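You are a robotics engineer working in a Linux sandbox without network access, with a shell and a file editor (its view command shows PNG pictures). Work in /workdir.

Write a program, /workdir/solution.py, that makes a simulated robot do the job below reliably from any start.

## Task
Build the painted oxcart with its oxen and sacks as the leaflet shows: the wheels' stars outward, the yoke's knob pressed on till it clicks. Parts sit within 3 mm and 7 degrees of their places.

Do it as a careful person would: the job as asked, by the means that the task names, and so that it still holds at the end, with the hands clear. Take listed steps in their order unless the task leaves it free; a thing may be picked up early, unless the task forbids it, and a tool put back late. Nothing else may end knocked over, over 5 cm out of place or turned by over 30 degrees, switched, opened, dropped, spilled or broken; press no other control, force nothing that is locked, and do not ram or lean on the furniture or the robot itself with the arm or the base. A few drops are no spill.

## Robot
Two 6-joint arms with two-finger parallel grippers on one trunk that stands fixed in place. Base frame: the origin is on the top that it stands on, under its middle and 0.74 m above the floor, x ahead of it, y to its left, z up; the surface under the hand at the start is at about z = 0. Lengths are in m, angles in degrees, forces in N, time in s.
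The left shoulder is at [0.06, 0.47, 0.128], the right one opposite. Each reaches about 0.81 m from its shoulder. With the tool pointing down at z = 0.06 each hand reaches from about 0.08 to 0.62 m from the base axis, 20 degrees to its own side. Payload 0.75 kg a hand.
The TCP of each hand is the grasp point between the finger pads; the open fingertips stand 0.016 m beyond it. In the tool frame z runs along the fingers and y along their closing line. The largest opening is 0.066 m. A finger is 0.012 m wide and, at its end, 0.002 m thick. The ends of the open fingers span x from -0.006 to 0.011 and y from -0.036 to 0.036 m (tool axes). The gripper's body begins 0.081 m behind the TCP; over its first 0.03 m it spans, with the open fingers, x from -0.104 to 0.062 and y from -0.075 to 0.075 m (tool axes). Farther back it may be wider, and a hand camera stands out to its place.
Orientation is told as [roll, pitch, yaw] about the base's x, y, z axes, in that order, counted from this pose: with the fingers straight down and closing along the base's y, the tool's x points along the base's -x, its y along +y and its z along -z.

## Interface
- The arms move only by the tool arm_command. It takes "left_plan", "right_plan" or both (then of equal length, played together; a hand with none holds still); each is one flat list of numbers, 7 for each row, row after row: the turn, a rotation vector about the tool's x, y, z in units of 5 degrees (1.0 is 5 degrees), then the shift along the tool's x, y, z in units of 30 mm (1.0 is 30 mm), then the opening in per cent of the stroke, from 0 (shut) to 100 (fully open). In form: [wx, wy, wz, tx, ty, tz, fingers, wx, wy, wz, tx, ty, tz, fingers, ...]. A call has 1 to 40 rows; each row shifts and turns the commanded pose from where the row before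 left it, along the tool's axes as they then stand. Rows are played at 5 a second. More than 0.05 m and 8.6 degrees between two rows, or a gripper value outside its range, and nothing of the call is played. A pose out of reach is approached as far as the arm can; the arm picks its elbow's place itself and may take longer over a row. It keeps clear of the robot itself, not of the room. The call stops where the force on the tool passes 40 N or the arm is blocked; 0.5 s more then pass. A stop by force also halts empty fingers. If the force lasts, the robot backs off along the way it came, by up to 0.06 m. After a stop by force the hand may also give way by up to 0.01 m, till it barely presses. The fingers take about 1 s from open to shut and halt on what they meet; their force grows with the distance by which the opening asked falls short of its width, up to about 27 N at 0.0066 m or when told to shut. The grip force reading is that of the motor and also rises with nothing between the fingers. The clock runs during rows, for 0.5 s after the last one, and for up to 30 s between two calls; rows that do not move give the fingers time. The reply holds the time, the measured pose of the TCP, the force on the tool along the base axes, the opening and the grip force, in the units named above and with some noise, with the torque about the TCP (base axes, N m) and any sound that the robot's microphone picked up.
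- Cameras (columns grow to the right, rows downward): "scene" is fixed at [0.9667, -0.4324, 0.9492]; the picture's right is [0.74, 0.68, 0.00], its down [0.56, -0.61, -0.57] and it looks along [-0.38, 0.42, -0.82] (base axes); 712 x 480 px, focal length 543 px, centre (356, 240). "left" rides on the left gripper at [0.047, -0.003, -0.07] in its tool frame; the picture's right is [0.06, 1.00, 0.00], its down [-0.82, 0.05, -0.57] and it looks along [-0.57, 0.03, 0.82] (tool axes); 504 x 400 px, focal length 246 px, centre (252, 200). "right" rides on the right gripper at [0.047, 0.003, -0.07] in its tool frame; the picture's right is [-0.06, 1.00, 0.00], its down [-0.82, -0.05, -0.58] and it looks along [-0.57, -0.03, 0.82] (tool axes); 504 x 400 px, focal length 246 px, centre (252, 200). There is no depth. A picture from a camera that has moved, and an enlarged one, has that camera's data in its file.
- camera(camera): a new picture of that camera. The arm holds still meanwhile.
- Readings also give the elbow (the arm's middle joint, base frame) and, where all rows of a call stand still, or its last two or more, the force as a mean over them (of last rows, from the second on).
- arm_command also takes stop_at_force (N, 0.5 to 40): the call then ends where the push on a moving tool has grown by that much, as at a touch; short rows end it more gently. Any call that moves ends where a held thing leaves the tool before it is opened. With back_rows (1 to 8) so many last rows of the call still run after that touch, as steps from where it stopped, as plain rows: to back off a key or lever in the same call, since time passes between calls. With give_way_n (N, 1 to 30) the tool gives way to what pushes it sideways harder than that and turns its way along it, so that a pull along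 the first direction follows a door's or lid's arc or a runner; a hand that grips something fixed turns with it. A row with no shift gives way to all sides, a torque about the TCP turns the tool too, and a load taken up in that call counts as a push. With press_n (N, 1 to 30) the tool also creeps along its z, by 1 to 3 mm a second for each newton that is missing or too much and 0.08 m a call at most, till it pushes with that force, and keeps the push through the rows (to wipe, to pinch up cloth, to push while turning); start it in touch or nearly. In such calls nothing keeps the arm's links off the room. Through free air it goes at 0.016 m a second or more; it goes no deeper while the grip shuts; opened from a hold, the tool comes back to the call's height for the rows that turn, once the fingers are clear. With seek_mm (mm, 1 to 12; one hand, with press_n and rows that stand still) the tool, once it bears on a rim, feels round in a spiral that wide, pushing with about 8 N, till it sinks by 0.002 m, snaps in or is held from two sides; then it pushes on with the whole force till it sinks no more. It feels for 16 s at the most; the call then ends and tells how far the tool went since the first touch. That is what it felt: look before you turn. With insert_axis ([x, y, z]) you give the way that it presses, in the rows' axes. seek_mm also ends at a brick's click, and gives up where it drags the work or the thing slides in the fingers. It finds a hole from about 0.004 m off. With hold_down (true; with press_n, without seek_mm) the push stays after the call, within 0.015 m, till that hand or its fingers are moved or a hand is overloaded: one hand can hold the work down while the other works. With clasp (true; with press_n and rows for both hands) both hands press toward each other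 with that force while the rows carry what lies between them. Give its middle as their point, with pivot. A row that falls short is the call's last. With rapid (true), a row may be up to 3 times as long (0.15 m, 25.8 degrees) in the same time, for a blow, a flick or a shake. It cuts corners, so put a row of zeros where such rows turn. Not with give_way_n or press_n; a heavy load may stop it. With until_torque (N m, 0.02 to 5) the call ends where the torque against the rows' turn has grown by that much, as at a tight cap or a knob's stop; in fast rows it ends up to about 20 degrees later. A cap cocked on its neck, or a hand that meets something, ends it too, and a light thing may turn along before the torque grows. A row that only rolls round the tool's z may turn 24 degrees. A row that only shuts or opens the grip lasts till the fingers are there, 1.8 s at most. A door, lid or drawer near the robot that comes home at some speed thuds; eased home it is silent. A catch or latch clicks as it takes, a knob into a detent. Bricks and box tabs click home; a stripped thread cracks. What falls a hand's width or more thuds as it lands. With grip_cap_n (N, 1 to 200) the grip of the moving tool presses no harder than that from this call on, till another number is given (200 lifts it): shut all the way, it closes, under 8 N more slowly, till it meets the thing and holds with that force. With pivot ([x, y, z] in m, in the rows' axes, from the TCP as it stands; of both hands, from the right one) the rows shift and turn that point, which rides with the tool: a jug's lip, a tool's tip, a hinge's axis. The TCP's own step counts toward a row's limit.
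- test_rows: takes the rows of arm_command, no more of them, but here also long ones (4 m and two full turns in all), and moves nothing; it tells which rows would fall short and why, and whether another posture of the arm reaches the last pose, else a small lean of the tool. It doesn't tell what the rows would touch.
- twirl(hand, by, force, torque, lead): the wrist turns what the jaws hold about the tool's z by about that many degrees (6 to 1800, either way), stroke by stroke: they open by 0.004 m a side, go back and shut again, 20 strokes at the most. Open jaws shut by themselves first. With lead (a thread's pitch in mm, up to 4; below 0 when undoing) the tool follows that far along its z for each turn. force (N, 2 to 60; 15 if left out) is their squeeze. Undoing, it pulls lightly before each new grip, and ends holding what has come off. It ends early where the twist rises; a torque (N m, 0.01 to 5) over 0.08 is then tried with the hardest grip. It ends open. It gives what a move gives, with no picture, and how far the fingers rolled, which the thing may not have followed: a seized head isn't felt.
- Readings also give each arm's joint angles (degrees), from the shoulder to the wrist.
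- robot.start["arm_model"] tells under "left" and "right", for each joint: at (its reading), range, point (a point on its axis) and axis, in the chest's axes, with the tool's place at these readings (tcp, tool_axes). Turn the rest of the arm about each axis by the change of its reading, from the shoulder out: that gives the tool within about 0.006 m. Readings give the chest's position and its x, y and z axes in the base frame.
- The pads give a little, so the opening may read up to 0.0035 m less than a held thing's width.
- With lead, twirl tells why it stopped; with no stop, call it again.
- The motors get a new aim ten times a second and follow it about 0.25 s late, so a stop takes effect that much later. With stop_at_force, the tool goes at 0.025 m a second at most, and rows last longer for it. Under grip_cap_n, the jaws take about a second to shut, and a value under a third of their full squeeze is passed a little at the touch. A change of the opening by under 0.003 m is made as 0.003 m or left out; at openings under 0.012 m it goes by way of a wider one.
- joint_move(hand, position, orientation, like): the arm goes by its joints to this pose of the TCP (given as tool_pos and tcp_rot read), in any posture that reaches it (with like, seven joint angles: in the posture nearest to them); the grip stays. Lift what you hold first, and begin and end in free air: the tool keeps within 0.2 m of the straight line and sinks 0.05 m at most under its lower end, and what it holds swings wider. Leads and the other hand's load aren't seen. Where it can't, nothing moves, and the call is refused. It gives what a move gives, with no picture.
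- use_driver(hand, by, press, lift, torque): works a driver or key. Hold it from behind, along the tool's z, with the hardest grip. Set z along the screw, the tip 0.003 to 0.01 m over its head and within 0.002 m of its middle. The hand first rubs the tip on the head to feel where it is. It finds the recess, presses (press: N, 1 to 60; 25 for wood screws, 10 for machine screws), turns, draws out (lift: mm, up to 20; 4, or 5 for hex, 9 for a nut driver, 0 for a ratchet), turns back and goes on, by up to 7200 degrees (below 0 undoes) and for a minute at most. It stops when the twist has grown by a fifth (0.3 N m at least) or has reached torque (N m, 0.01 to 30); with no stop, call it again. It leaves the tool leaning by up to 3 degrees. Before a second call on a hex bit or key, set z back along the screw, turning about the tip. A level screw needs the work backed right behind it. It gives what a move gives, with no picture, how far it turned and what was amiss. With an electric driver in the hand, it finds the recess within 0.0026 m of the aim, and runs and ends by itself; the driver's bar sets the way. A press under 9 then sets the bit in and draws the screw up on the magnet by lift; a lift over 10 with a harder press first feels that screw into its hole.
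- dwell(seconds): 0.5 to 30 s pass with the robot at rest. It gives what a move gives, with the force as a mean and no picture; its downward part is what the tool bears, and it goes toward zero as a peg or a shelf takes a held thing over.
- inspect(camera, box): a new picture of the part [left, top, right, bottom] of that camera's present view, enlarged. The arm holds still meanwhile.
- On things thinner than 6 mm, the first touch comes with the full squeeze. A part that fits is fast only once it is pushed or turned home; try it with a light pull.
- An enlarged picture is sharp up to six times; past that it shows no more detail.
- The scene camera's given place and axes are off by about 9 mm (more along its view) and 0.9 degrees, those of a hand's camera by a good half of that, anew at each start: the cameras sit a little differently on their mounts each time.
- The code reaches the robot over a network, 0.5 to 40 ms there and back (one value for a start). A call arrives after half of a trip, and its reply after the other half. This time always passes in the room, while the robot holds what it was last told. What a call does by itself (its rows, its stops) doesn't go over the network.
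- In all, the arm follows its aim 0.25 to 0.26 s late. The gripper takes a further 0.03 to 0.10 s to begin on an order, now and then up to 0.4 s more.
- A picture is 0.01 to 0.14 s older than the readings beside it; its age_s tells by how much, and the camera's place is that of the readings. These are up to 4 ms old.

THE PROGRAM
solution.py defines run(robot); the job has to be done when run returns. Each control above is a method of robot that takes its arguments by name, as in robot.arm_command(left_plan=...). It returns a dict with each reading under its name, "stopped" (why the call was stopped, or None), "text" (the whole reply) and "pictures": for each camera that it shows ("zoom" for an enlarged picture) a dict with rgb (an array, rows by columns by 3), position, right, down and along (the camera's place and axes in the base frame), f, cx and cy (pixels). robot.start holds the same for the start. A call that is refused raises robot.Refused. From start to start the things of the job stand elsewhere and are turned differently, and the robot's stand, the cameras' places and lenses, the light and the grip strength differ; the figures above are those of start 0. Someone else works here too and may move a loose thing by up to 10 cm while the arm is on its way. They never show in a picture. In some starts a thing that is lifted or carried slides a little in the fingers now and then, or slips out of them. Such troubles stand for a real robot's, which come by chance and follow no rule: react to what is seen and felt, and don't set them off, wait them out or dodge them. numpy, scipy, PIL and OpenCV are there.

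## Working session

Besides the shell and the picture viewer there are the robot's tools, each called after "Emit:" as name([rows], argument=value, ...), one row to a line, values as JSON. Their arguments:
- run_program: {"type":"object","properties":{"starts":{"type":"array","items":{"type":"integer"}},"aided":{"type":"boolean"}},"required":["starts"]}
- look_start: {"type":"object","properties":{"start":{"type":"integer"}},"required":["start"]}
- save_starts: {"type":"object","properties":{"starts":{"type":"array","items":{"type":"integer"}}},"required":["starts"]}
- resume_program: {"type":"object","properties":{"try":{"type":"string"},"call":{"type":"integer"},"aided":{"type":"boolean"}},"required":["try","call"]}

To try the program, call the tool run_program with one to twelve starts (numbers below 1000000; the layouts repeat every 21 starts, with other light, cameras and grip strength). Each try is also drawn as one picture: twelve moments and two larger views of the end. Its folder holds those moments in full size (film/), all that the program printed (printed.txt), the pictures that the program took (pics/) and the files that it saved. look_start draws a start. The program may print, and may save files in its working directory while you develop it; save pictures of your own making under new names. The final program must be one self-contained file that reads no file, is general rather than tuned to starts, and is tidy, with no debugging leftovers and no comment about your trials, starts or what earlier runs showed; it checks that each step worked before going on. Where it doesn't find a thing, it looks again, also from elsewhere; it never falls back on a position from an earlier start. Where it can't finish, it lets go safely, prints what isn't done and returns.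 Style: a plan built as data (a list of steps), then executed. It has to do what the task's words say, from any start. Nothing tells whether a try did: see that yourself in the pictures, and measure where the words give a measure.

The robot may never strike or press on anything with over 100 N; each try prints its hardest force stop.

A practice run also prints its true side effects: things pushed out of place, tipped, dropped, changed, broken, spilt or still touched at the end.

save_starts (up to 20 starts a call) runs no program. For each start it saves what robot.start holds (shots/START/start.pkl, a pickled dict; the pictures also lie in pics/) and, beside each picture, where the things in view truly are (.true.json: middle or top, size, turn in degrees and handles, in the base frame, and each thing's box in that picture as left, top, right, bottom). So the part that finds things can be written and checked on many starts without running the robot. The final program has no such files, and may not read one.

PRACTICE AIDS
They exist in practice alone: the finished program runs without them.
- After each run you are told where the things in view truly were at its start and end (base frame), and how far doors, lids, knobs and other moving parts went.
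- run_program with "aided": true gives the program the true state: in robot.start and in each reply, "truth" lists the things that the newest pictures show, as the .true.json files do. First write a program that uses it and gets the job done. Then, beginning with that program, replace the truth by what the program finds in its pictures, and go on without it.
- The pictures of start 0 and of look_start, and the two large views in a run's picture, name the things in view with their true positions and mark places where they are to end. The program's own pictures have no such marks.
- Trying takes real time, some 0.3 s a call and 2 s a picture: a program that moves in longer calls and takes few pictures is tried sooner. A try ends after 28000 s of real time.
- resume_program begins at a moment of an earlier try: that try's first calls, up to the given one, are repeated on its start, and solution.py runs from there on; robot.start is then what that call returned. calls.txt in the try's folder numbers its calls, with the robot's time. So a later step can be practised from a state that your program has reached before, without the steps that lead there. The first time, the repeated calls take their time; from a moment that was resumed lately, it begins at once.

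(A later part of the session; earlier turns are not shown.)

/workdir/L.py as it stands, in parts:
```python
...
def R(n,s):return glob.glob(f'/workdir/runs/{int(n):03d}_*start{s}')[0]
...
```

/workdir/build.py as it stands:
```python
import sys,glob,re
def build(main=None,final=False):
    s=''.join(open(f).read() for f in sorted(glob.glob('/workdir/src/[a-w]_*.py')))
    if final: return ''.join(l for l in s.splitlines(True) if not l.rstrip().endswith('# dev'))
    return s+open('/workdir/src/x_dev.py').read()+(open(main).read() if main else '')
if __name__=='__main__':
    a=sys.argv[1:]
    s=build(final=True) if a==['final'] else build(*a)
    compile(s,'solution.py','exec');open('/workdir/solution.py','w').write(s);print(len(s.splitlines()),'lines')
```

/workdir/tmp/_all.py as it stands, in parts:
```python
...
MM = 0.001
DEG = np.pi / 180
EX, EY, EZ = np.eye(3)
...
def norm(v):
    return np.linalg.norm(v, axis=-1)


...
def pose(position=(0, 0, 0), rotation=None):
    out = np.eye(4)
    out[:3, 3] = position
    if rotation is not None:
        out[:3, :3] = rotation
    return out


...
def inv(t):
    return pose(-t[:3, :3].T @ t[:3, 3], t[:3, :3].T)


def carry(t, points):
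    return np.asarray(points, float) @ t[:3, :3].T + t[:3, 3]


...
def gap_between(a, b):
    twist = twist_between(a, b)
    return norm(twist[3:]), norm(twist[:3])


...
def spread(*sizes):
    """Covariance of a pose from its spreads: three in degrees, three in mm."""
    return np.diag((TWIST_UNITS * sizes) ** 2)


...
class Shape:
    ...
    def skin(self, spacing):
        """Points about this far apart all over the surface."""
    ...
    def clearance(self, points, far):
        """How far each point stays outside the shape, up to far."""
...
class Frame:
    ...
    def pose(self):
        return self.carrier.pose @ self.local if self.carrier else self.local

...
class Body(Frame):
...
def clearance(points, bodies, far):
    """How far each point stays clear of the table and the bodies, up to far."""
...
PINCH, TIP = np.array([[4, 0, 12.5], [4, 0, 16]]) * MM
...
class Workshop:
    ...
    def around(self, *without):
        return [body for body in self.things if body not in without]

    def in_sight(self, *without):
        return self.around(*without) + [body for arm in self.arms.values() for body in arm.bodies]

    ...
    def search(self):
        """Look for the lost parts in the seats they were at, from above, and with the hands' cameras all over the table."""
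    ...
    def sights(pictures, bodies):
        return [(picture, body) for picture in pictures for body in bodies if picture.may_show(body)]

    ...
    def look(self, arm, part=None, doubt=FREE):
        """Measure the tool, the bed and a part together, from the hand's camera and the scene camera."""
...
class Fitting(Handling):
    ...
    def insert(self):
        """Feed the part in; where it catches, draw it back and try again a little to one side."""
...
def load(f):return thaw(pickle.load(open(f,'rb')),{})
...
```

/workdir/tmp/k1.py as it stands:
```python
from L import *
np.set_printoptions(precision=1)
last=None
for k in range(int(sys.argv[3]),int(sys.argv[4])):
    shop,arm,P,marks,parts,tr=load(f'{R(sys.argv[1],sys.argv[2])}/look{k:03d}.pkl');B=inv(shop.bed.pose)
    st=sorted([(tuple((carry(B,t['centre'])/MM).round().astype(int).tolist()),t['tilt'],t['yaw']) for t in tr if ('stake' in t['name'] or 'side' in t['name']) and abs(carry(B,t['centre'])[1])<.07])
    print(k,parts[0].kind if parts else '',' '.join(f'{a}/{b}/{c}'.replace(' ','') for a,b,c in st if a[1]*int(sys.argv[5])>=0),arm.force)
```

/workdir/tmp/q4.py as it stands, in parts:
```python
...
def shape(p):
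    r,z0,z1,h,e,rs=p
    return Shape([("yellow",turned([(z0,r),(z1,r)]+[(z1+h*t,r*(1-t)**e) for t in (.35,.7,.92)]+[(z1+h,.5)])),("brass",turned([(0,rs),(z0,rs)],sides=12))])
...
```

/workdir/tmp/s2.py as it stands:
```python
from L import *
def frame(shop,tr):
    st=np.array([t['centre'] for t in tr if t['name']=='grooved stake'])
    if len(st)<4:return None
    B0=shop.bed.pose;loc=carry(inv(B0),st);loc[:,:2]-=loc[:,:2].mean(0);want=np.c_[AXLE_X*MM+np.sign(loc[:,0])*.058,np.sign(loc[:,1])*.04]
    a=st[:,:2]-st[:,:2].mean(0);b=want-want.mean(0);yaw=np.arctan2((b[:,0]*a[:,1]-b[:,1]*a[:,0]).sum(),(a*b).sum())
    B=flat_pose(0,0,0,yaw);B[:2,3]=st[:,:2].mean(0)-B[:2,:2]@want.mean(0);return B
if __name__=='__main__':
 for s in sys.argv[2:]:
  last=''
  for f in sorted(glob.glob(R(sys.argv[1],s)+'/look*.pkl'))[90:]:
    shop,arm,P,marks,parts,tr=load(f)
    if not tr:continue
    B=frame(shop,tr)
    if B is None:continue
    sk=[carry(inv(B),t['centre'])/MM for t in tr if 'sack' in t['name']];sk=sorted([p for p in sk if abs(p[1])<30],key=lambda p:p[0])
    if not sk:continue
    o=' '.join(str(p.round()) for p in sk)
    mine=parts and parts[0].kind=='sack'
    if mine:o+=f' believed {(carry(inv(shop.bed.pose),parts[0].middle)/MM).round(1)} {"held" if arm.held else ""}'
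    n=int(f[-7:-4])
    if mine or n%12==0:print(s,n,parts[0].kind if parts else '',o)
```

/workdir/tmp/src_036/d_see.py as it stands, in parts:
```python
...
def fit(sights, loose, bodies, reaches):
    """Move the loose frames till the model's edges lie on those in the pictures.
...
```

```bash
cd /workdir && cat > tmp/k2.py <<'E'
from L import *
np.set_printoptions(precision=1)
for a in sys.argv[2:]:
    s,k=a.split(':')
    shop,arm,P,marks,parts,tr=load(f'{R(sys.argv[1],s)}/look{int(k):03d}.pkl');B=inv(shop.bed.pose);rm=[]
    for b in arm.bodies[:4]:
        pts=carry(b.pose,b.shape.skin(1*MM));c=[(clearance(pts,[o],.02).min(),o.kind,clearance(pts,[o],.02).argmin()) for o in shop.around(parts[0])];c=min(c)
        if c[0]<12*MM:rm.append(f'{b.kind}/{c[1]} {c[0]/MM:.1f} at {carry(inv(arm.tool.pose),pts[c[2]])/MM}')
    st=min([o for o in shop.things if o.kind=='stake'],key=lambda o:norm(o.middle-arm.eye.pose[:3,3]))
    print(a,'pinch',carry(B@arm.tool.pose,PINCH)/MM,'stake top in tool',carry(inv(arm.tool.pose)@st.pose,EZ*.05)/MM,'foot',carry(inv(arm.tool.pose)@st.pose,0*EZ)/MM,'eye',arm.eye.local[:3,3]/MM,rm)
E
./py tmp/k2.py 36 29:102 29:103 29:106 34:105 34:106 34:107; W=170 ./G 36 34 1118 1210 'try|STEP|look|left'; ./py tmp/k1.py 36 34 103 110 -1 | cut -c1-130; grep -h "try" /dev/null; for r in 032 036; do for d in runs/${r}_*; do awk -v d=$d '/STEP/{if(s&&n>1)print d,s,t; s=($0~/PUT (left side|right side|front gate|rear gate)  /)?$5" "$6" "$7" "$8:"";t="";n=0} /\] try/{t=t" "$5;n++}' $d/out.txt; done; done
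```

```text
29:102 pinch [-76.7  41.8 127.4] stake top in tool [ 34.9   0.3 -40.7] foot [70.9  0.3 -6. ] eye [ 40.4   6.1 -58.8] ['finger -1/stake 5.3 at [ 24.9  -7.8 -40.4]', 'finger 1/stake 5.3 at [ 24.9   7.8 -40.4]']
29:103 pinch [-76.6  42.6 130. ] stake top in tool [ 36.3   1.5 -39. ] foot [72.6  1.6 -4.6] eye [ 40.4   6.1 -58.8] ['finger -1/stake 7.5 at [ 24.9  -7.8 -40.4]', 'finger 1/stake 7.5 at [ 24.9  12.6 -40.4]']
29:106 pinch [-77.2  39.8 128.2] stake top in tool [ 32.2  -1.1 -42.5] foot [ 70.5  -1.2 -10.3] eye [ 40.4   6.1 -58.8] ['finger -1/stake 2.8 at [ 24.9  -7.8 -40.4]', 'finger 1/stake 4.5 at [ 24.9   7.8 -40.4]']
34:105 pinch [-75.9 -39.  168.7] stake top in tool [-60.1  -1.6   4.4] foot [-86.3  -2.4  46.9] eye [ 41.3  -4.8 -55.1] []
34:106 pinch [-77.2 -38.  132.2] stake top in tool [-41.8  -2.2 -27.7] foot [-68.3  -3.6  14.7] eye [ 41.3  -4.8 -55.1] ['finger -1/wheel 11.9 at [-3.4 -5.5  8.7]']
34:107 pinch [-77.6 -40.4 137. ] stake top in tool [54.4  0.  36. ] foot [29.2 -2.  79.2] eye [ 41.3  -4.8 -55.1] []
[1118 1009] look102 left dtool [-0.1 -0.03 -0.03 0.17 -0.11 -0.05] share 0.79 0.75 side 0.79/0.83
[1118 1009] STEP PUT right side L 1.73 z [ 0.5 -0.06 -0.86] x [ 0.85 -0.12 0.51]
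[1122 1017] look103 left dtool [ 0.07 -0.1 -0.22 -0.29 0.23 -0.38] share 0.8 0.88 side 0.79/0.94
[1129 1022] look104 left dtool [-0.08 0.01 -0.09 -0.01 0.08 0.01] share 0.81 0.88 side 0.75/0.96
[1137 1028] look105 left dtool [-0.08 0.03 -0.1 0.29 -0.15 0.21] share 0.79 0.88 side 0.73/0.96
[1154 1044] look106 left dtool [ 0.09 0.31 -0.04 0.05 -0.12 -0.9 ] share 0.66 0.77 side 0.79/0.82
[1154 1044] try 1 10.18 [ 2.7 -2.11 0. ] [ 0.05 -2.16 1.34] in hand [ 2.28 0.5 0.58 0.38 -1.39 -0.93]
[1166 1053] look107 left dtool [-0.13 0.31 0.06 -0.08 0.02 0.22] share 0.67 0.79 side 0.86/0.96
[1166 1053] try 2 14.97 [ 3.34 -0.13 0. ] [-0.45 -0.06 -0.14] in hand [ 2.11 0.33 0.9 1.12 -1.44 -0.52]
[1178 1062] look108 left dtool [-0.13 0.19 -0.03 0.12 -0.03 0.3 ] share 0.64 0.81 side 0.82/0.92
[1178 1062] try 3 19.75 [ 1.88 -0.07 0. ] [ 0.15 -0.24 -0.19] in hand [ 2.31 0.38 1.12 0.85 -1.61 -0.66]
[1195 1078] look109 left dtool [-0.13 -0.01 -0.13 -0.08 0.44 0.69] share 0.75 0.88 side 0.69/0.94
103 side (-141,-41,112)/0/173.0 (-84,-36,183)/0/-7.0 (-25,-40,112)/0/83.0 [-11.8  11.7  -6.5]
104 side (-141,-41,112)/0/173.0 (-83,-39,170)/1/-6.0 (-25,-40,112)/0/83.0 [-1.5  1.1  1.4]
105 side (-140,-40,112)/1/174.0 (-83,-39,161)/1/-6.0 (-25,-39,112)/3/83.0 [ 2.3 -2.1  5.5]
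106 side (-144,-40,112)/8/175.0 (-85,-39,125)/3/-5.0 (-23,-41,112)/2/83.0 [-0.5 -1.8  9.5]
107 side (-143,-42,113)/6/174.0 (-85,-41,130)/1/-7.0 (-25,-40,112)/2/83.0 [ 12.7 -13.    3.2]
108 side (-141,-41,113)/3/175.0 (-84,-40,134)/1/-7.0 (-25,-39,113)/2/83.0 [ 14.7 -13.2   2.8]
109 side (-141,-41,112)/2/173.0 (-82,-39,161)/2/-7.0 (-24,-40,112)/2/82.0 [ 15.  -17.    4.7]
runs/032_start11 rear gate R 1.09  7.09 12.72 16.15 22.0 26.12 32.34 35.56 2.13
runs/032_start13 left side R 5.06  16.29 15.89 16.26 16.36 15.2 15.81 15.39 15.85 15.65 17.25 19.1 21.72
runs/032_start13 left side R 5.84  15.93 15.42 15.64 15.33 15.5 17.96 15.43 17.05 22.41 15.53 17.46 15.18
runs/032_start13 left side R 6.84  15.46 14.86 16.38 20.27 19.81 23.74 15.33 18.45 23.64 28.14 15.23 19.61
runs/032_start13 left side R 7.99  15.1 17.2 16.21 14.39 14.91 14.92 14.18 17.14 14.6 14.12 14.82 14.53
runs/032_start13 left side R 8.95  14.99 16.08 14.59 13.94 14.53 14.34 17.58 23.1 24.78 31.85 40.15 51.73
runs/032_start13 left side R 9.99  15.27 14.96 14.7 15.1 14.52 14.69 13.96 14.54 14.43 14.03 14.87 14.05
runs/032_start14 right side L 2.81  46.89 51.25 2.23
runs/032_start15 rear gate R 0.59  -2.31 52.43 -0.67
runs/032_start16 rear gate R 0.57  3.24 0.66
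runs/032_start20 right side R 0.68  54.45 0.92
runs/032_start20 front gate L 0.76  48.27 0.52
runs/032_start20 rear gate R 0.49  4.43 0.79
runs/032_start8 left side R 3.18  24.34 23.7 23.39 23.16 22.94 23.2 23.33 23.12 23.57 23.22 23.63 25.11
runs/032_start8 left side R 4.64  24.22 23.39 23.26 23.13 23.26 23.09 28.02 23.03 28.2 23.12 28.5 23.66
runs/032_start8 left side R 5.72  23.99 23.17 23.53 23.02 23.65 23.34 22.9 23.72 23.06 23.06 22.96 22.85
runs/032_start8 left side R 6.65  23.55 29.87 28.49 31.17 29.21 30.39 27.96 29.69 35.18 30.03 33.55 35.78
runs/032_start9 right side R 0.69  53.47 2.53
runs/036_start26 rear gate L 4.28  51.97 3.62
runs/036_start29 left side R 3.75  7.54 9.97 51.17 3.56
runs/036_start29 front gate R 1.02  6.35 8.83 0.71
runs/036_start29 rear gate L 2.05  47.22 50.19 50.1 0.06
runs/036_start31 front gate L 0.6  48.46 1.15
runs/036_start34 right side L 1.73  10.18 14.97 19.75 1.65
runs/036_start39 rear gate R 0.31  51.52 2.03
```

```bash
cd /workdir && awk '$1>=1130 && $1<=1206' runs/036_start34/trace.txt | sed 's/  */ /g; s/w 0.00[0-9]* [0-9.]*//; s/ left//' | cut -c1-150
```

```text
1130 [501.75 69.12 186.47] [-47.66 34.24 -37.34 19.39 68.99 133.74]  F [13.3, -17.1, 3.6] b [-0.24 0.13 0.54 0.23 -0.17 -0.38] 
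1131 [502.06 68.94 183.37] [-47.62 33.91 -36.07 19.49 67.67 133.39]  F [14.4, -17.5, 3.8] b [-0.26 0.13 0.41 0.22 -0.02 -0.36] 
1132 [502.16 69.17 181.48] [-47.64 34.07 -36.04 19.62 67.73 133.11]  F [-13.4, 14.3, -6.3] b [-0.26 0.13 0.61 0.22 -0.02 -0.36] 
1133 [503.29 68.24 179.35] [-47.59 34.24 -35.85 19.64 67.14 133.01]  F [1.6, -2.3, 4.5] b [-0.26 0.13 0.61 0.22 -0.02 -0.36] 
1134 [503.51 68.33 177.07] [-47.57 34.38 -35.71 19.65 67.02 132.95]  F [2.3, -2.1, 5.5] b [-0.26 0.13 0.61 0.22 -0.02 -0.36] 
1138 [503.99 68.02 177.08] [-47.6 34.09 -35.04 19.9 66.27 132.54]  F [15.6, -16.8, 4.8] b [-0.26 0.13 0.61 0.22 -0.02 -0.36] 
1139 [503.38 68.23 175.29] [-47.64 33.95 -34.45 20.01 65.89 132.25]  F [15.4, -16.8, 3.1] b [-0.26 0.13 0.61 0.22 -0.02 -0.36] 
1140 [502.67 68.19 167.8 ] [-47.66 34. -33.19 20.05 64.85 132.3 ]  F [-7.6, 8.8, -2.0] b [-0.26 0.13 0.61 0.22 -0.02 -0.36] 
1141 [505.21 67.17 165.02] [-47.63 34.18 -32.71 20.62 63.65 132. ]  F [1.3, -2.3, 6.9] b [-0.26 0.13 0.94 0.22 -0.02 -0.36] 
1142 [505.39 67.56 160.72] [-47.61 34.29 -32.1 20.79 63.12 131.62]  F [3.8, -4.7, 6.0] b [-0.26 0.13 0.94 0.22 -0.02 -0.36] 
1143 [505.76 67.24 157.83] [-47.64 34.32 -31.53 21.06 62.42 131.31]  F [-3.9, 5.2, 4.2] b [-0.26 0.13 0.94 0.22 -0.02 -0.36] 
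1144 [505.65 67.01 155.03] [-47.64 34.33 -31.02 21.11 61.87 130.77]  F [2.2, -1.4, 7.0] b [-0.26 0.13 0.94 0.22 -0.02 -0.36] 
1145 [505.44 67. 151.21] [-47.59 34.41 -30.5 20.96 61.36 130.51]  F [2.0, -2.9, 7.3] b [-0.26 0.13 0.94 0.22 -0.02 -0.36] 
1146 [505.71 66.47 149.73] [-47.68 34.43 -30.12 21.39 60.82 129.88]  F [-3.1, 4.7, 5.9] b [-0.26 0.13 0.94 0.22 -0.02 -0.36] 
1147 [505.39 66.78 147.13] [-47.68 34.48 -29.75 21.43 60.58 129.89]  F [-5.9, 5.2, 2.5] b [-0.26 0.13 0.94 0.22 -0.02 -0.36] 
1148 [504.53 67.53 142.23] [-47.66 34.44 -28.83 21.46 59.92 129.75]  F [1.2, -2.8, 7.0] b [-0.26 0.13 0.94 0.22 -0.02 -0.36] 
1149 [504.5 67.67 141.8 ] [-47.6 34.46 -28.82 21.24 59.92 129.64]  F [-6.8, 5.0, 4.2] b [-0.26 0.13 0.94 0.22 -0.02 -0.36] 
1150 [504.71 67.44 141.71] [-47.59 34.46 -28.78 21.25 59.78 129.63]  F [-8.6, 6.0, 4.5] b [-0.26 0.13 0.94 0.22 -0.02 -0.36] 
1151 [504.96 66.96 141.69] [-47.6 34.51 -28.85 21.26 59.7 129.36]  F [-0.5, -1.8, 9.5] b [-0.26 0.13 0.94 0.22 -0.02 -0.36] 
1155 [505.97 67.8 146.43] [-47.47 34.69 -30.36 20.87 61.31 129.9 ]  F [-2.7, 1.9, -8.1] b [-0.26 0.13 0.94 0.22 -0.02 -0.36] 
1156 [505.99 69.92 151.2 ] [-46.64 34.03 -30.5 18.29 61.51 132.68]  F [9.5, -8.9, -2.2] b [-0.26 0.13 0.7 0.22 -0.02 -0.36] 
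1157 [505.18 69.98 144.68] [-46.64 34.58 -30.46 18.08 61.7 132.99]  F [-9.4, 12.0, -2.9] b [-0.26 0.13 0.7 0.22 -0.02 -0.36] 
1158 [505.39 69.27 144.48] [-46.64 34.63 -30.48 18. 61.52 133.13]  F [7.6, -6.9, -1.5] b [-0.26 0.13 0.7 0.22 -0.02 -0.36] 
1159 [505.38 69.36 144.67] [-46.62 34.55 -30.37 17.95 61.41 133.16]  F [14.7, -14.7, 2.2] b [-0.26 0.13 0.7 0.22 -0.02 -0.36] 
1160 [505.38 69.36 144.86] [-46.62 34.54 -30.39 17.95 61.43 133.17]  F [14.7, -14.1, 2.9] b [-0.26 0.13 0.7 0.22 -0.02 -0.36] 
1161 [505.59 69.54 145.37] [-46.6 34.49 -30.38 18. 61.41 133.17]  F [14.4, -13.9, 1.6] b [-0.26 0.13 0.7 0.22 -0.02 -0.36] 
1162 [506.46 69.31 145.78] [-46.62 34.5 -30.35 18.29 61.15 132.68]  F [13.1, -12.2, 1.5] b [-0.26 0.13 0.7 0.22 -0.02 -0.36] 
1163 [506.35 69.29 145.67] [-46.6 34.33 -30. 18.26 60.77 132.83]  F [12.7, -13.0, 3.2] b [-0.26 0.13 0.7 0.22 -0.02 -0.36] 
1167 [506.7 69.84 153.02] [-46.57 34.21 -31.14 18.14 61.99 132.92]  F [-1.9, 2.8, -7.2] b [-0.26 0.13 0.7 0.22 -0.02 -0.36] 
1168 [504.93 69.75 155.79] [-46.87 33.8 -30.84 18.72 62.08 132.81]  F [15.5, -15.1, 1.3] b [-0.26 0.13 0.7 0.22 -0.02 -0.36] 
1169 [504.13 69.38 150.8 ] [-46.99 34.25 -30.8 18.83 62.23 132.65]  F [-5.8, 7.5, -1.9] b [-0.26 0.13 0.7 0.22 -0.02 -0.36] 
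1170 [503.96 69.07 149.63] [-47.01 34.42 -30.94 18.76 62.36 132.73]  F [8.9, -8.2, -1.6] b [-0.26 0.13 0.7 0.22 -0.02 -0.36] 
1171 [504.14 68.98 149.81] [-47. 34.43 -30.97 18.76 62.34 132.74]  F [8.2, -7.3, -1.4] b [-0.26 0.13 0.7 0.22 -0.02 -0.36] 
1172 [504.26 68.96 149.92] [-47.01 34.42 -30.96 18.82 62.3 132.72]  F [7.8, -7.3, -1.9] b [-0.26 0.13 0.7 0.22 -0.02 -0.36] 
1173 [504.63 68.96 150.3 ] [-46.95 34.32 -30.81 18.78 62.02 132.72]  F [14.6, -14.2, 3.0] b [-0.26 0.13 0.7 0.22 -0.02 -0.36] 
1174 [504.71 68.98 150.38] [-46.94 34.29 -30.77 18.78 61.97 132.72]  F [11.5, -12.2, 0.7] b [-0.26 0.13 0.7 0.22 -0.02 -0.36] 
1175 [504.91 68.96 150.38] [-46.92 34.23 -30.62 18.8 61.76 132.7 ]  F [14.7, -13.2, 2.8] b [-0.26 0.13 0.7 0.22 -0.02 -0.36] 
1179 [504.71 69.01 195.03] [-46.98 33.86 -38.32 17.75 68.98 135.59]  F [-3.5, 2.2, -7.3] b [-0.26 0.13 0.7 0.22 -0.02 -0.36] 
1180 [505.48 67.09 190.59] [-46.93 34.4 -38.51 17.38 68.71 135.65]  F [-4.9, 4.6, -0.9] b [-0.26 0.13 0.7 0.22 -0.02 -0.36] 
1181 [504.9 67.98 192.48] [-46.89 33.82 -37.77 17.38 68.21 135.06]  F [15.8, -15.6, 3.8] b [-0.27 0.3 0.51 0.25 -0.06 -0.3 ] 
1182 [504.82 69.58 189.1 ] [-46.8 33.83 -37.27 17.39 68.15 135.12]  F [15.9, -16.7, 4.2] b [-0.27 0.27 0.32 0.25 -0.1 -0.35] 
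1183 [504.41 69.5 188.38] [-46.8 33.79 -37.1 17.29 68.06 135.36]  F [3.1, -2.5, -3.4] b [-0.24 0.24 0.26 0.25 -0.12 -0.37] 
1184 [503.59 68.32 185.78] [-46.96 33.95 -36.91 17.39 67.89 135.09]  F [2.6, -2.1, 5.2] b [-0.21 0.2 0.24 0.21 -0.16 -0.3 ] 
1185 [503.09 69.16 181.28] [-46.93 33.97 -36.19 17.41 67.55 135.13]  F [4.3, -6.3, 5.1] b [-0.23 0.21 0.25 0.21 -0.23 -0.31] 
1186 [503.57 69.86 181.48] [-46.88 33.95 -36.18 17.52 67.59 134.79]  F [9.3, -9.7, 1.1] b [-0.25 0.23 0.48 0.2 -0.37 -0.29] 
1187 [503.71 69.82 181.51] [-46.89 33.95 -36.17 17.57 67.54 134.78]  F [12.4, -13.4, 4.3] b [-0.25 0.23 0.48 0.2 -0.37 -0.29] 
1188 [503.68 69.52 180.89] [-46.89 33.94 -36.03 17.54 67.35 134.74]  F [14.0, -15.4, 5.3] b [-0.25 0.23 0.48 0.2 -0.37 -0.29] 
1189 [503.57 69.04 180.78] [-46.93 33.96 -36.02 17.55 67.28 134.54]  F [15.4, -16.3, 4.0] b [-0.25 0.23 0.48 0.2 -0.37 -0.29] 
1190 [503.09 69.02 179.31] [-46.99 33.98 -35.79 17.65 67.19 134.37]  F [14.9, -15.5, 4.5] b [-0.25 0.23 0.48 0.2 -0.37 -0.29] 
1191 [502.99 69.03 179.2 ] [-47.01 33.94 -35.7 17.68 67.13 134.34]  F [16.0, -17.3, 4.6] b [-0.25 0.23 0.48 0.2 -0.37 -0.29] 
1192 [503.19 68.9 177.3 ] [-46.99 33.98 -35.41 17.68 66.8 134.36]  F [15.0, -17.0, 4.7] b [-0.25 0.23 0.48 0.2 -0.37 -0.29] 
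1196 [502.76 68.93 175.65] [-47.39 34.76 -36.34 18.73 67.95 133.98]  F [-13.1, 15.0, -6.2] b [-0.25 0.23 0.48 0.2 -0.37 -0.29] 
1197 [503.28 68.04 173.65] [-47.46 34.86 -36.04 18.97 67.41 133.56]  F [2.7, -3.1, 3.7] b [-0.25 0.23 0.48 0.2 -0.37 -0.29] 
1198 [502.98 68.41 169.35] [-47.47 34.84 -35.22 19.11 66.81 133.23]  F [15.7, -16.8, 4.0] b [-0.25 0.23 0.48 0.2 -0.37 -0.29] 
1199 [503.39 68.43 164.46] [-47.4 34.72 -34.05 19.19 65.56 132.96]  F [14.8, -16.0, 4.0] b [-0.25 0.23 0.48 0.2 -0.37 -0.29] 
1200 [503.24 68.93 160.02] [-47.36 34.64 -33.08 19.25 64.73 132.88]  F [14.9, -16.1, 4.4] b [-0.25 0.23 0.48 0.2 -0.37 -0.29] 
1201 [504.09 68.62 155.33] [-47.38 35.01 -32.81 19.55 64.29 132.46]  F [2.8, -2.1, 6.7] b [-0.25 0.23 0.48 0.2 -0.37 -0.29] 
1202 [503.79 69.39 149.34] [-47.37 35.04 -31.76 19.78 63.46 131.86]  F [15.4, -15.5, 2.6] b [-0.25 0.23 0.48 0.2 -0.37 -0.29] 
1203 [503.67 69.24 145.35] [-47.42 35. -30.85 20.09 62.53 131.5 ]  F [14.7, -15.8, 3.4] b [-0.25 0.23 0.48 0.2 -0.37 -0.29] 
1204 [503.36 69.5 141.55] [-47.43 34.98 -30.1 20.24 61.85 131.2 ]  F [14.7, -14.0, 2.9] b [-0.25 0.23 0.48 0.2 -0.37 -0.29] 
1205 [503.95 69.56 138.23] [-47.31 34.97 -29.42 20.19 60.96 131.05]  F [2.3, -2.8, 5.4] b [-0.25 0.23 0.48 0.2 -0.37 -0.29] 
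1206 [503.74 69.25 134.23] [-47.36 35.28 -29.27 20.25 60.79 130.9 ]  F [-6.6, 8.7, -0.8] b [-0.25 0.23 0.48 0.2 -0.37 -0.29] 
```

```bash
cd /workdir; cat > tmp/k3.py <<'E'
from L import *
import re
np.set_printoptions(precision=1)
for run in sys.argv[1:]:
  for d in sorted(glob.glob(f'runs/{run}_*')):
    L=open(d+'/out.txt').read().splitlines();step='';n=0;o=[];lt=0
    for l in L:
        if 'STEP' in l:step=l
        m=re.search(r'look(\d+)',l)
        if m:n=int(m[1])
        if '] try' in l:lt=n
        if re.search(r'PUT \w+ (side|gate)  ',step) and 'left at' in l:
          v=[]
          for k in (lt,n):
            shop,arm,P,marks,parts,tr=load(f'{d}/look{k:03d}.pkl');p=parts[0]
            st=sorted([b for b in shop.things if b.kind=='stake'],key=lambda b:norm(b.middle-p.middle))[:2];tops=[]
            for s in st:
                t=Body('stake',s.pose);fit(shop.sights(P,[t]),{t:spread(4,4,1,.7,.7,2)},shop.in_sight(s),(4,2.5,1.5));tops.append(carry(t.pose,.05*EZ))
            v.append((norm(tops[0]-tops[1])-norm(st[0].middle-st[1].middle))/MM)
          o.append('%.1f/%.1f'%tuple(v))
    print(d[5:],*o[:8])
E
./py tmp/k3.py 036 032; sed -n 95,180p src/d_see.py
```

```text
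036_start21 0.3/-0.2 1.7/-0.1 0.3/0.2 -0.3/-0.1
036_start24 -1.1/-0.6 -0.3/0.3 -1.5/-0.6 0.3/-0.5
036_start26 -0.1/0.3 -0.3/-0.3 -0.8/-0.1 1.3/1.0
036_start28 -1.4/0.2 -0.4/-0.3 1.0/0.5 0.3/-0.4
036_start29 6.4/8.6 4.9/4.8 2.9/6.2 -1.1/-1.2 -2.9/-1.7 2.5/4.4
036_start30 0.7/0.0 -1.1/-0.6 0.3/0.1 3.4/-0.4
036_start31 -1.1/-0.0 -0.6/-0.6 1.3/0.7 -0.8/-0.2
036_start32 1.9/-0.1 -1.4/0.5 0.3/0.1 -0.7/0.0
036_start33 -0.6/-0.4 -0.4/-0.2 -0.1/-0.3 -0.0/-0.2
036_start34 -0.4/0.1 -0.9/-0.7 -1.0/0.6 -0.4/-0.3
036_start36 -0.8/-0.2 0.1/-0.1 1.4/-0.1 -0.6/-0.1
036_start39 -0.2/0.1 -0.2/0.1 1.0/0.0 0.6/0.3 2.9/0.1
032_start1 -0.2/-0.7 -0.7/-0.4 -0.1/-0.2 0.1/0.1
032_start11 -1.0/-0.7 -0.9/-0.3 0.3/0.2 1.7/0.2
032_start13
032_start14 0.4/-0.5 -1.5/-0.1 -0.6/-0.6 2.3/0.1
032_start15 -0.8/-0.2 -0.3/-0.3 -0.4/-0.3 0.3/1.2
032_start16 -0.5/0.1 -0.5/-0.5 -0.5/-0.5 0.9/-0.0
032_start17 -1.0/-0.5 -0.3/-0.1 -0.4/-0.1 -0.4/-0.5
032_start19 -0.8/-0.3 -1.7/-0.2 0.6/0.2 0.6/-0.2
032_start2 2.6/0.2 -1.1/0.4 1.2/0.3 0.4/0.2
032_start20 -0.2/-0.4 -0.3/-0.1 0.7/0.3 0.4/-0.2
032_start8
032_start9 -0.6/-1.0 -0.0/-0.3 -0.3/-0.2 1.1/-0.4
    step = max(1.0, span / 40)
    half = int(span / step) + 4
    t = np.arange(-half, half + 1) * step
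    across = normals[:, None, ::-1] * [1, -1]
    spots = pixels[:, None] + t[:, None] * normals[:, None]
    colour = sum(picture.colours(spots + s * across) for s in (-1.2, 0, 1.2)) / 3
    colour = ndimage.gaussian_filter1d(colour, 0.7, axis=1)
    slope = norm(np.gradient(np.log(colour + 25), axis=1))
    score = slope ** 2 / (slope ** 2 + 0.05 ** 2) * (slope / (slope + 0.1)) ** 0.5
    for paint in np.unique(inner):
        rows = inner == paint
        feature, rim = features(colour[rows]), "sheen" if paint in ("yellow", "brass") else paint
        behind, ahead = np.roll(likeness(feature, rim), 2, 1), np.roll(likeness(feature, paint), -2, 1)
        same = (outer[rows] == paint)[:, None]
        score[rows] *= behind * np.where(same, ahead, 1 - 0.8 * ahead)
    peak = (slope >= np.roll(slope, 1, 1)) & (slope > np.roll(slope, -1, 1))
    score *= peak * np.exp(-0.5 * (t / span) ** 2) * (np.abs(t) <= span)
    best, rows = np.clip(score.argmax(1), 1, len(t) - 2), np.arange(len(points))
    a, b, c = slope[rows, best - 1], slope[rows, best], slope[rows, best + 1]
    fine = np.clip(0.5 * (a - c) / np.minimum(a - 2 * b + c, -1e-6), -0.5, 0.5)
    return t[best] + fine * step, score[rows, best]


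def fit(sights, loose, bodies, reaches):
    """Move the loose frames till the model's edges lie on those in the pictures.

    sights: (picture, body) pairs; loose: frame -> covariance of its pose; reaches: how far to search (mm).
    Returns for each sight how many edges agree and how many should show, and each frame's covariance.
    """
    slot = {frame: slice(6 * i, 6 * i + 6) for i, frame in enumerate(loose)}
    expected = {frame: Frame(frame.local, frame.carrier) for frame in loose}
    for reach in reaches:
        found = {}
        for picture, body in sights:
            seen = outline(picture, body, bodies)
            if seen is not None and len(seen[0]) >= 3:
                offset, sure = find_edges(picture, *seen, reach * MM)
                target = (picture.project(seen[0])[0] * seen[1]).sum(1) + offset
                found[picture, body] = carry(inv(body.pose), seen[0]), seen[1], target, sure
        for softness in (0.8, 0.5, 0.3, 0.2, 0.2):
            h, g = np.zeros((6 * len(slot),) * 2), np.zeros(6 * len(slot))
            votes = {sight: (0, 0) for sight in sights}
            for frame, at in slot.items():
                h[at, at] = np.linalg.inv(loose[frame])
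                g[at] = h[at, at] @ twist_between(frame.pose, expected[frame].pose)
            for (picture, body), (local, normals, target, sure) in found.items():
                points = carry(body.pose, local)
                pixels, depth = picture.project(points)
                miss = target - (pixels * normals).sum(1)
                zoom = picture.f / np.maximum(depth, 0.02)
                pull = np.c_[normals, -((pixels - picture.centre) * normals).sum(1) / picture.f]
                pull = zoom[:, None] * pull @ picture.eye.pose[:3, :3].T
                noise = np.hypot(0.5, 0.15 * MM * zoom)
                weight = sure / (1 + (miss / np.maximum(noise * 1.5, softness * reach * MM * zoom)) ** 2) ** 2
                weight /= noise ** 2 * (1 + len(miss) / 40)
                j = np.zeros((len(miss), len(g)))
                for frames, sign in ((body.chain(), 1), (picture.eye.chain(), -1)):
                    for frame in slot.keys() & frames:
                        j[:, slot[frame]] += sign * np.c_[np.cross(points - frame.pose[:3, 3], pull), pull]
                h += j.T @ (j * weight[:, None])
                g += j.T @ (weight * miss)
                votes[picture, body] = np.sum((sure > 0.1) & (np.abs(miss) < 3 * noise)), len(miss)
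            change = np.linalg.solve(h, g)
            for frame, at in slot.items():
                frame.pose = nudged(frame.pose, change[at])
    covariance = np.linalg.inv(h)
    return Fit(votes, {frame: covariance[at, at] for frame, at in slot.items()})


class Fit(namedtuple("Fit", "votes covariance")):
    def count(self, bodies, eye=None):
        """How many edges of these bodies agree, and how many should show."""
        return sum((np.array(vote) for (picture, body), vote in self.votes.items()
                    if body in bodies and eye in (None, picture.eye)), np.zeros(2))

    def share(self, bodies, eye=None):
        agreeing, expected = self.count(bodies, eye)
        return agreeing / (expected + 5)

    def merit(self, body):
        return self.count([body]) @ [1, -0.45]

    def credit(self, body, eye=None):
        """Like share, but a body that can't be seen counts as agreeing."""
        agreeing, expected = self.count([body], eye)
        return (agreeing + 12) / (expected + 12)
```

```bash
cd /workdir && cat tmp/fin.py | head -30; cat PU; W=200 ./G 36 39 2590 2800 'push leaflet|HEARD|TROUBLE|journey'; W=200 ./G 36 39 2590 2800 'push [0-9]' | awk '{if ($4==10.0 && l) print l; l=$0} END{print l}'; awk '$1>=2644 && $1<=2656' runs/036_start39/trace.txt | sed 's/  */ /g' | cut -c1-230
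```

```text
import sys;sys.path.insert(0,'tmp')
from acc import *
for d in sorted(glob.glob(f'runs/{int(sys.argv[1]):03d}_*')):
    shop,pic,tr=load(d+'/end.pkl')[:3]
    if not tr:continue
    B=flat_pose(*tr[0]['centre'][:2],0,yaw_of(shop.bed.pose));o=[]
    for st in PLAN:
        if st.kind in NAMES:
            g=carry(st.place,SHAPES[st.kind].middle)
            c=[((carry(inv(B),t['centre'])-g)*1000,t['tilt']) for t in tr if t['name']==NAMES[st.kind]]
            e,t=min(c,key=lambda x:norm(x[0]));t=abs(t-90) if t>45 and st.kind=='wheel' else t
            if norm(e)>20:o.append(st.name+' -')
            elif norm(e)>1.7 or t>3:o.append(f'{st.name} {e.round(1)} {t}')
    print(d[5:],'; '.join(o))
#!/bin/sh
awk '/! push/{if(l)print "->",l; l=""; printf "%s ", substr($0,1,80)} /   push/{n=split($0,a,"[");l=a[n]} END{if(l)print "->",l}' runs/$1_*start$2/out.txt | tr -s ' '
[2595 2328] ! push leaflet left [-14. 90. 28.] [-89.94 -3.38 0.03] 60.49 [-0.05 -0.29 -0.96] [ 0.17 0.94 -0.29]
[2615 2356] ! push leaflet left [-14. 45. 28.] [-89.45 -9.97 0.04] 56.6 [-0.4 -0.69 -0.6 ] [ 0.3 0.52 -0.8 ]
[2635 2382] ! push leaflet left [-14. 45. 28.] [-89.42 -10.18 0.04] 55.77 [-0.4 -0.69 -0.6 ] [ 0.3 0.52 -0.8 ]
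[2652 2401] HEARD stopped in row 12 (left hand): the force on the tool passed its limit at 40 N (the readings are from after the stop); the commanded pose is now the measured one []
[2652 2401] TROUBLE the left arm was stopped: stopped in row 12 (left hand): the force on the tool passed its limit at 40 N (the readings are from after the stop); the commanded pose is now the measur
[2658 2404] ! push leaflet left [-14. 45. 28.] [-89.4 -10.37 0.04] 55.65 [-0.05 -0.29 -0.96] [ 0.17 0.94 -0.29]
[2676 2429] ! push leaflet left [-14. 45. 28.] [-89.42 -10.17 0.05] 56.61 [-0.4 -0.69 -0.6 ] [ 0.3 0.52 -0.8 ]
[2697 2462] ! journey miss 16.05 2.52 [ 1.38 2.42 0.57 -1.09 -0.64 1.31] [-0.02 -1.95 -0.08 -0.33 0.43 -0.19]
[2613 2353] push 60.0 [-19.04 1.39 8.98] 84.78 [-43.51 194.75 20.33]
[2633 2378] push 60.0 [-17.48 -5.33 15.09] 88.14 [-43.37 193.06 19.58]
[2651 2397] push 50.0 [-14.55 -5.05 13.76] 89.53 [-43.31 192.65 19.46]
[2674 2426] push 50.0 [-11.81 -1.78 8.7 ] 92.06 [-43.38 194.73 20.7 ]
[2694 2452] push 60.0 [-15.02 -4.54 10.05] 87.96 [-43.22 192.88 20.01]
2644 left [244.65 69.96 38.73] [-44.59 21.55 27.97 -74.12 54.51 40.19] w 0.0 25.4 F [15.7, -4.9, -0.2] b [ 0.06 -0.45 -0.14 -0.34 0.35 -0.12] 
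2646 left [241.68 68.46 43.89] [-45.2 20.17 29.33 -76.03 53.25 40.61] w 0.0 25.8 F [18.4, -2.5, 4.0] b [ 0.06 -0.45 -0.14 -0.34 0.35 -0.12] 
2648 left [239.18 67.28 48.18] [-45.78 18.98 30.4 -77.44 52.11 41.31] w 0.0 25.7 F [25.0, -3.1, 6.3] b [ 0.06 -0.45 -0.14 -0.34 0.35 -0.12] 
2650 left [236.89 66.82 51.4 ] [-46.29 17.86 31.74 -79.43 50.85 41.89] w 0.0 25.7 F [26.2, -1.6, 10.9] b [ 0.06 -0.73 -0.14 -0.34 0.35 -0.12] 
2652 left [239.27 67.65 47.52] [-46.32 17.95 32.34 -80.55 49.51 42.15] w 0.0 0.1 F [-0.1, 0.9, 0.3] b [ 0.06 -1.12 -0.14 -0.34 0.35 -0.12] stopped in row 12 (left hand): the force on the tool passed its limit at 40 N (the readings
2653 left [239.26 67.66 47.5 ] [-46.31 17.97 32.33 -80.54 49.54 42.09] w 0.0 0.1 F [2.0, -0.2, 1.6] b [ 0.06 -1.12 -0.14 -0.34 0.35 -0.12] 
2654 left [262.04 88.06 78.9 ] [-41.26 13.97 29.91 -71.4 54.88 33.92] w 0.0 0.0 F [-1.1, -0.2, -6.8] b [ 0.06 -1.12 -0.14 -0.34 0.35 -0.12] 
```

```bash
cd /workdir && cat > tmp/end.py <<'E'
import sys;sys.path.insert(0,'tmp')
from s2 import *
np.set_printoptions(precision=1)
for d in sorted(glob.glob(f'runs/{int(sys.argv[1]):03d}_*')):
    if not os.path.exists(d+'/end.pkl'):print(d,'no end');continue
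    shop,pic,tr=load(d+'/end.pkl');lf=shop.leaflet;o=f'{d[14:]:>4} leaflet {norm(carry(lf.pose,[0*EX,-.125*EX])-carry(shop.homes[lf],[0*EX,-.125*EX]))/MM} {gap_between(lf.pose,shop.homes[lf])[1]/DEG:.0f}d moved {np.array([gap_between(b.pose,shop.homes[b])[0] for b in shop.floors])/MM}'
    B=frame(shop,tr) if tr else None
    if B is not None:
        for t in tr:
            c=carry(inv(B),t['centre'])/MM
            if 'sack' in t['name']:o+=f" sack {c[:2]-[-48 if c[0]>-75 else -102,0]}"
            if t['name']=='white ox':o+=f" ox {c-[88,-40,57]} {t['tilt']}"
        o+=' tilts '+str([(t['name'].split()[-1],t['tilt']) for t in tr if 3<t['tilt']<87])
    print(o)
E
./py tmp/end.py 36; cat tmp/e9.py
```

```text
  21 leaflet [29.9 28.9] 4d moved [55.   0.1  0.7] sack [ 1.5 -0.4] ox [0.  0.2 0. ] 0 sack [-2.5 -0.1] tilts [('linchpin', 4)]
  24 leaflet [32.1 31.7] 4d moved [91.3  0.5  1.1] sack [-1.6 -0.5] ox [0.9 0.3 0. ] 0 sack [-0.8 -0.7] tilts [('linchpin', 4)]
  26 leaflet [36.4 27.2] 9d moved [ 48.9 148.6   2.2] sack [ 1.5 -2.2] ox [-0.5  0.6 -0. ] 0 sack [ 2.4 -0.8] tilts [('linchpin', 4), ('linchpin', 5)]
  28 leaflet [29.6 29.2] 2d moved [70.9  0.4  0.8] sack [2.  1.1] ox [ 2.1 -0.2  1. ] 4 sack [-0.1 -2.7] tilts [('ox', 4), ('linchpin', 4)]
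  29 leaflet [32.9 37.6] 4d moved [52.4  2.3  2.9] sack [ 3.2 -6. ] ox [ 1.8 -1.1 -0. ] 0 sack [ 5.  -5.6] tilts [('linchpin', 5), ('stake', 19), ('linchpin', 5)]
  30 leaflet [73.  73.1] 0d moved [87.3  1.9  2.1] sack [ 1.8 -3.3] ox [-1.   0.9  0. ] 0 sack [ 6.8 -4.1] tilts [('linchpin', 5)]
  31 leaflet [99.5 97.2] 1d moved [102.8   0.3  12.1] sack [4.6 8.5] ox [-1.   0.5  0. ] 0 sack [3.1 8.7] tilts [('linchpin', 5), ('linchpin', 4)]
  32 leaflet [72.3 66.2] 4d moved [146.4   0.4  35.7] sack [-0.3  0.4] ox [0.7 0.3 0. ] 0 sack [ 0.3 -0.4] tilts [('linchpin', 4)]
  33 leaflet [36.1 35.9] 1d moved [103.4   0.9   1. ] sack [0.2 0.2] ox [ 0.2 -0.   0. ] 0 sack [-0.8 -2.2] tilts [('linchpin', 4), ('linchpin', 4)]
  34 leaflet [73.6 77.6] 2d moved [ 69.2 179.5   0.8] sack [ 1.6 -4.4] ox [0.3 1.2 0. ] 0 sack [ 1.  -3.1] tilts [('linchpin', 4), ('linchpin', 5)]
  36 leaflet [33.6 33. ] 4d moved [68.5  2.7  0.7] sack [1.  1.5] ox [0.5 0.9 0. ] 0 sack [ 2.  -0.7] tilts [('linchpin', 4), ('linchpin', 4)]
  39 leaflet [194.3 180.7] 43d moved [90.5  2.1  1.3] sack [-0.5  0.6] ox [0.1 1.6 0. ] 0 sack [ 1.5 -0.6] tilts [('linchpin', 4)]

_run=run
def run(robot):
    import traceback
    robot=Spy(robot);made=[];init=Builder.__init__
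    Builder.__init__=lambda s,r:(made.append(s),init(s,r))[1]
    try:_run(robot)
    except Exception: note('! crash',traceback.format_exc());print(traceback.format_exc()[-300:])
    shop=made[0].shop;dump('end',shop,shop.shoot('scene',shop.bed.middle,.16),DEV['truth']);note('end',time.time()-DEV['t0'])
```

```bash
cd /workdir && for s in 30 32 39 21 28; do echo == $s; tail -n 3 runs/036_start$s/printed.txt | cut -c1-200; awk '/pressed/{p=1} p' runs/036_start$s/out.txt | grep -v "  push\|catch\|look\|feed" | sed 's/  */ /g' | cut -c1-150 | head -14; done; grep "leaflet" runs/036_start39/out.txt | grep -v "push" | sed 's/  */ /g' | cut -c1-120 | tail -32
```

```text
== 30
The oxcart is built.
[2066 1966] ! pressed 6 True [ 0.41 -1.03 -0.55] [-6. 4.9 17.5]
[2083 1979] ! push leaflet right [ -65. -212. 80.5] [-1.09 39.99 -0.06] 124.54 [-0.24 0.42 -0.87] [-0.44 0.76 0.48]
[2095 1994] track leaflet [0.52 0.96] [ 0.13 -1.85 17.65]
[2099 1999] ! push leaflet right [-105. -212. 148.5] [-3.25 89.94 -0.13] 118.6 [-0.5 0.42 -0.75] [-0.58 0.49 0.66]
[2107 2009] track leaflet [0.83 0.97] [ 0.03 -0.33 8.5 ]
[2113 2013] track leaflet [0.55 0.57 0.96] [ 0.01 -0.77 18.48]
[2115 2014] track leaflet [0.84 0.96] [-0.03 -0.56 9.63]
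[2117 2015] track leaflet [0.73 0.96] [-0.06 -0.71 9.99]
[2119 2017] track leaflet [0.75 0.97] [-0.03 -0.35 9.88]
[2121 2018] track leaflet [0.76 0.96] [-0.07 -0.89 10.8 ]
[2125 2023] ! push leaflet left [-90. 212. 123.] [ 8.95 -31.76 0.05] 121.88 [-0.5 -0.42 -0.75] [ 0.58 0.49 -0.66]
[2136 2039] track leaflet [0.64 0.97] [-0.13 0.28 -9.55]
[2138 2040] track leaflet [0.65 0.97] [-0.2 0.34 -9.88]
[2140 2042] track leaflet [0.64 0.97] [-0.08 0.05 -7.58]
== 32
The oxcart is built.
[2013 2029] ! pressed 7 True [ 0.12 0.55 -1.47] [-10.1 -6.9 19.8]
[2031 2045] ! sack [-45.32 2.79 91.35]
[2036 2053] ! sack [-97.81 4.76 91.77]
[2045 2065] STEP GET front sack L 1.24 z [ 0.27 -0.42 -0.86] x [-0.47 0.73 -0.5 ]
[2059 2090] grasp miss [-0.63 -0.31 0.07] width 21.6 22.0
[2066 2094] in hand [-0.56 1.74 0.33 0.86 0.61 -0.53]
[2066 2094] STEP PUT front sack L 2.92 z [ 0.28 -0.45 -0.85] x [-0.46 0.71 -0.53]
[2091 2125] try 1 0.96 [ 0.72 -0.04 0. ] [-0.04 -0.52 -0.06] in hand [ 0.49 -0.94 -0.29 -0.24 -0.31 -1.26]
[2100 2136] left at [ 0.09 1.53 -0.02 -0.45 0.51 1.07]
[2108 2136] STEP GET rear sack L 1.07 z [ 0.28 -0.42 -0.86] x [-0.47 0.73 -0.5 ]
[2122 2163] grasp miss [-0.15 -0.19 -0.6 ] width 21.8 22.0
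[2129 2167] in hand [-0.56 2.42 0.32 1.95 1.04 -1.04]
[2129 2167] STEP PUT rear sack L 3.77 z [ 0.29 -0.46 -0.84] x [-0.46 0.71 -0.54]
[2150 2194] try 1 0.25 [-1.35 0.06 -0.01] [-0.57 0.7 0.08] in hand [ 1.11 -0.99 -0.69 -0.52 -2. -0.5 ]
== 39
The oxcart is built.
[2572 2296] ! pressed 4 True [-0.3 0.1 -1.01] [ 6.8 4.4 16. ]
[2590 2316] ! sack [-102.36 0.65 92.18]
[2595 2328] ! push leaflet left [-14. 90. 28.] [-89.94 -3.38 0.03] 60.49 [-0.05 -0.29 -0.96] [ 0.17 0.94 -0.29]
[2609 2348] track leaflet [0.69 0.98] [ 2.68 -0.43 9.25]
[2615 2356] ! push leaflet left [-14. 45. 28.] [-89.45 -9.97 0.04] 56.6 [-0.4 -0.69 -0.6 ] [ 0.3 0.52 -0.8 ]
[2635 2382] ! push leaflet left [-14. 45. 28.] [-89.42 -10.18 0.04] 55.77 [-0.4 -0.69 -0.6 ] [ 0.3 0.52 -0.8 ]
[2652 2401] TEXT ['stops so far: 1, the hardest at 40 N', 'stopped in row 12 (left hand): the force on the tool passed its limit at 40 N (the readings
[2652 2401] HEARD stopped in row 12 (left hand): the force on the tool passed its limit at 40 N (the readings are from after the stop); the commanded 
[2652 2401] TROUBLE the left arm was stopped: stopped in row 12 (left hand): the force on the tool passed its limit at 40 N (the readings are from aft
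[2653 2402] TEXT ['stops so far: 1, the hardest at 40 N']
[2658 2404] ! push leaflet left [-14. 45. 28.] [-89.4 -10.37 0.04] 55.65 [-0.05 -0.29 -0.96] [ 0.17 0.94 -0.29]
[2676 2429] ! push leaflet left [-14. 45. 28.] [-89.42 -10.17 0.05] 56.61 [-0.4 -0.69 -0.6 ] [ 0.3 0.52 -0.8 ]
[2697 2462] ! journey miss 16.05 2.52 [ 1.38 2.42 0.57 -1.09 -0.64 1.31] [-0.02 -1.95 -0.08 -0.33 0.43 -0.19]
[2702 2462] end 4437.44
== 21
The oxcart is built.
[2142 2034] ! pressed 4 True [-0.2 -0.53 -1.23] [ 0.4 1.6 12.2]
[2150 2038] track bed [0.47 0.68 0.73] [ 0.77 -0.56 -1.75]
[2154 2038] track bed [0.68 0.67 0.68] [0.01 0.02 0.12]
[2160 2050] ! sack [-49.84 -2.39 91.68]
[2165 2060] ! sack [-101. -1.43 92.19]
[2174 2072] STEP GET front sack L 1.04 z [ 0.25 -0.43 -0.87] x [-0.44 0.75 -0.5 ]
[2188 2097] grasp miss [-0.59 0.27 0.08] width 21.4 22.0
[2195 2101] in hand [-0.29 -0.01 0.17 -1.26 0.27 -0.72]
[2195 2101] STEP PUT front sack L 3.51 z [ 0.25 -0.43 -0.87] x [-0.44 0.75 -0.5 ]
[2217 2132] try 1 0.38 [ 1.99 -0.73 -0.01] [ 0.26 -0.7 0.13] in hand [-1.35 -1.09 0.78 -1.21 1.66 0.97]
[2227 2143] try 2 0.61 [ 0.97 -1.88 -0.01] [-0.14 -0.31 0.16] in hand [-1.47 -0.92 0.84 -1.11 1.79 0.78]
[2235 2152] try 3 0.46 [ 1.27 -0.05 -0. ] [-0.1 -0.75 -0.4 ] in hand [-1.82 -1.49 1.05 -1.42 2.32 1. ]
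[2244 2164] left at [-1.24 -0.9 -0.49 -0.88 -0.26 0.58]
[2257 2175] ! sack [-49.24 0.26 94.57]
== 28
The oxcart is built.
[2197 2112] ! pressed 4 True [ 0.16 0.25 -2.69] [-8.1 5.2 10.9]
[2205 2116] track bed [0.66 0.65 0.66] [-0.21 -0.3 -0.74]
[2209 2116] track bed [0.66 0.74] [ 0.06 -0.25 -0.01]
[2214 2124] ! push leaflet right [ -90. -212. 123.] [ 1.34 74.99 0.01] 16.8 [-0.24 0.42 -0.87] [-0.44 0.76 0.48]
[2224 2137] track leaflet [0.73 0.92] [0.11 0.3 8.11]
[2226 2139] track leaflet [0.71 0.93] [ 0.15 0.36 10.81]
[2228 2140] track leaflet [0.73 0.93] [0.07 0.03 8.13]
[2230 2141] track leaflet [0.74 0.97] [ 0.08 0.08 10.39]
[2232 2143] track leaflet [0.71 0.97] [ 0.21 0.45 10.2 ]
[2234 2144] track leaflet [0.73 0.96] [ 0.07 -0.01 11.17]
[2236 2146] track leaflet [0.73 0.96] [ 0.05 -0.12 9.18]
[2248 2157] end 4076.43
[213 226] track leaflet [0.39 0.74 0.74] [-0.01 -8.5 -0.25]
[215 227] track leaflet [0.74 0.74 0.74] [-0.01 0.25 0.07]
[217 229] track leaflet [0.73 0.72 0.72] [ 0.11 -0.16 0.34]
[219 231] track leaflet [0.73 0.75 0.75] [-0.11 0.06 -0.31]
[221 234] track leaflet [0.74 0.74 0.74] [ 0.03 -0.01 0.1 ]
[227 237] track leaflet [0.76 0.76 0.76] [-0. -0.06 -0.07]
[235 245] track leaflet [0.72 0.72 0.72] [-0.02 0.15 -0.08]
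[237 247] track leaflet [0.74 0.74 0.74] [-0. 0.09 0.09]
[239 248] track leaflet [0.72 0.71 0.71] [ 0.1 -0.14 0.29]
[241 250] track leaflet [0.73 0.75 0.75] [-0.1 0.16 -0.29]
[243 253] track leaflet [0.74 0.73 0.73] [ 0.1 -0.2 0.29]
[249 256] track leaflet [0.74 0.77 0.77] [-0.09 0.08 -0.35]
[257 264] track leaflet [0.72 0.72 0.72] [0.03 0.09 0.2 ]
[259 266] track leaflet [0.73 0.74 0.74] [-0. -0. -0.01]
[261 267] track leaflet [0.73 0.74 0.74] [-0.01 -0.07 -0.05]
[263 269] track leaflet [0.74 0.74 0.74] [-0.01 0.03 0. ]
[265 271] track leaflet [0.73 0.74 0.74] [0.04 0.06 0.18]
[271 275] track leaflet [0.75 0.76 0.76] [-0.02 -0.14 -0.18]
[279 283] track leaflet [0.72 0.72 0.72] [0.06 0.03 0.28]
[281 284] track leaflet [0.71 0.73 0.73] [-0.07 -0.01 -0.28]
[283 286] track leaflet [0.71 0.72 0.72] [ 0.09 -0.06 0.36]
[285 288] track leaflet [0.72 0.74 0.73] [-0.08 0.1 -0.28]
[287 290] track leaflet [0.74 0.75 0.75] [-0.03 -0.03 -0.07]
[293 294] track leaflet [0.76 0.76 0.76] [ 0.1 -0.06 0.32]
[301 302] track leaflet [0.7 0.72 0.72] [-0.03 0.04 -0.13]
[303 303] track leaflet [0.71 0.72 0.72] [ 0.02 -0.02 0.06]
[305 305] track leaflet [0.71 0.73 0.73] [-0.01 0.08 0.05]
[307 307] track leaflet [0.71 0.74 0.74] [ 0.02 -0.05 0.03]
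[309 309] track leaflet [0.72 0.73 0.73] [ 0.02 -0.02 0.05]
[315 312] track leaflet [0.74 0.76 0.76] [-0.02 0.02 -0.09]
[351 348] track leaflet [0.7 0.96] [ 0.51 -8.21 -3.66]
[2609 2348] track leaflet [0.69 0.98] [ 2.68 -0.43 9.25]
```

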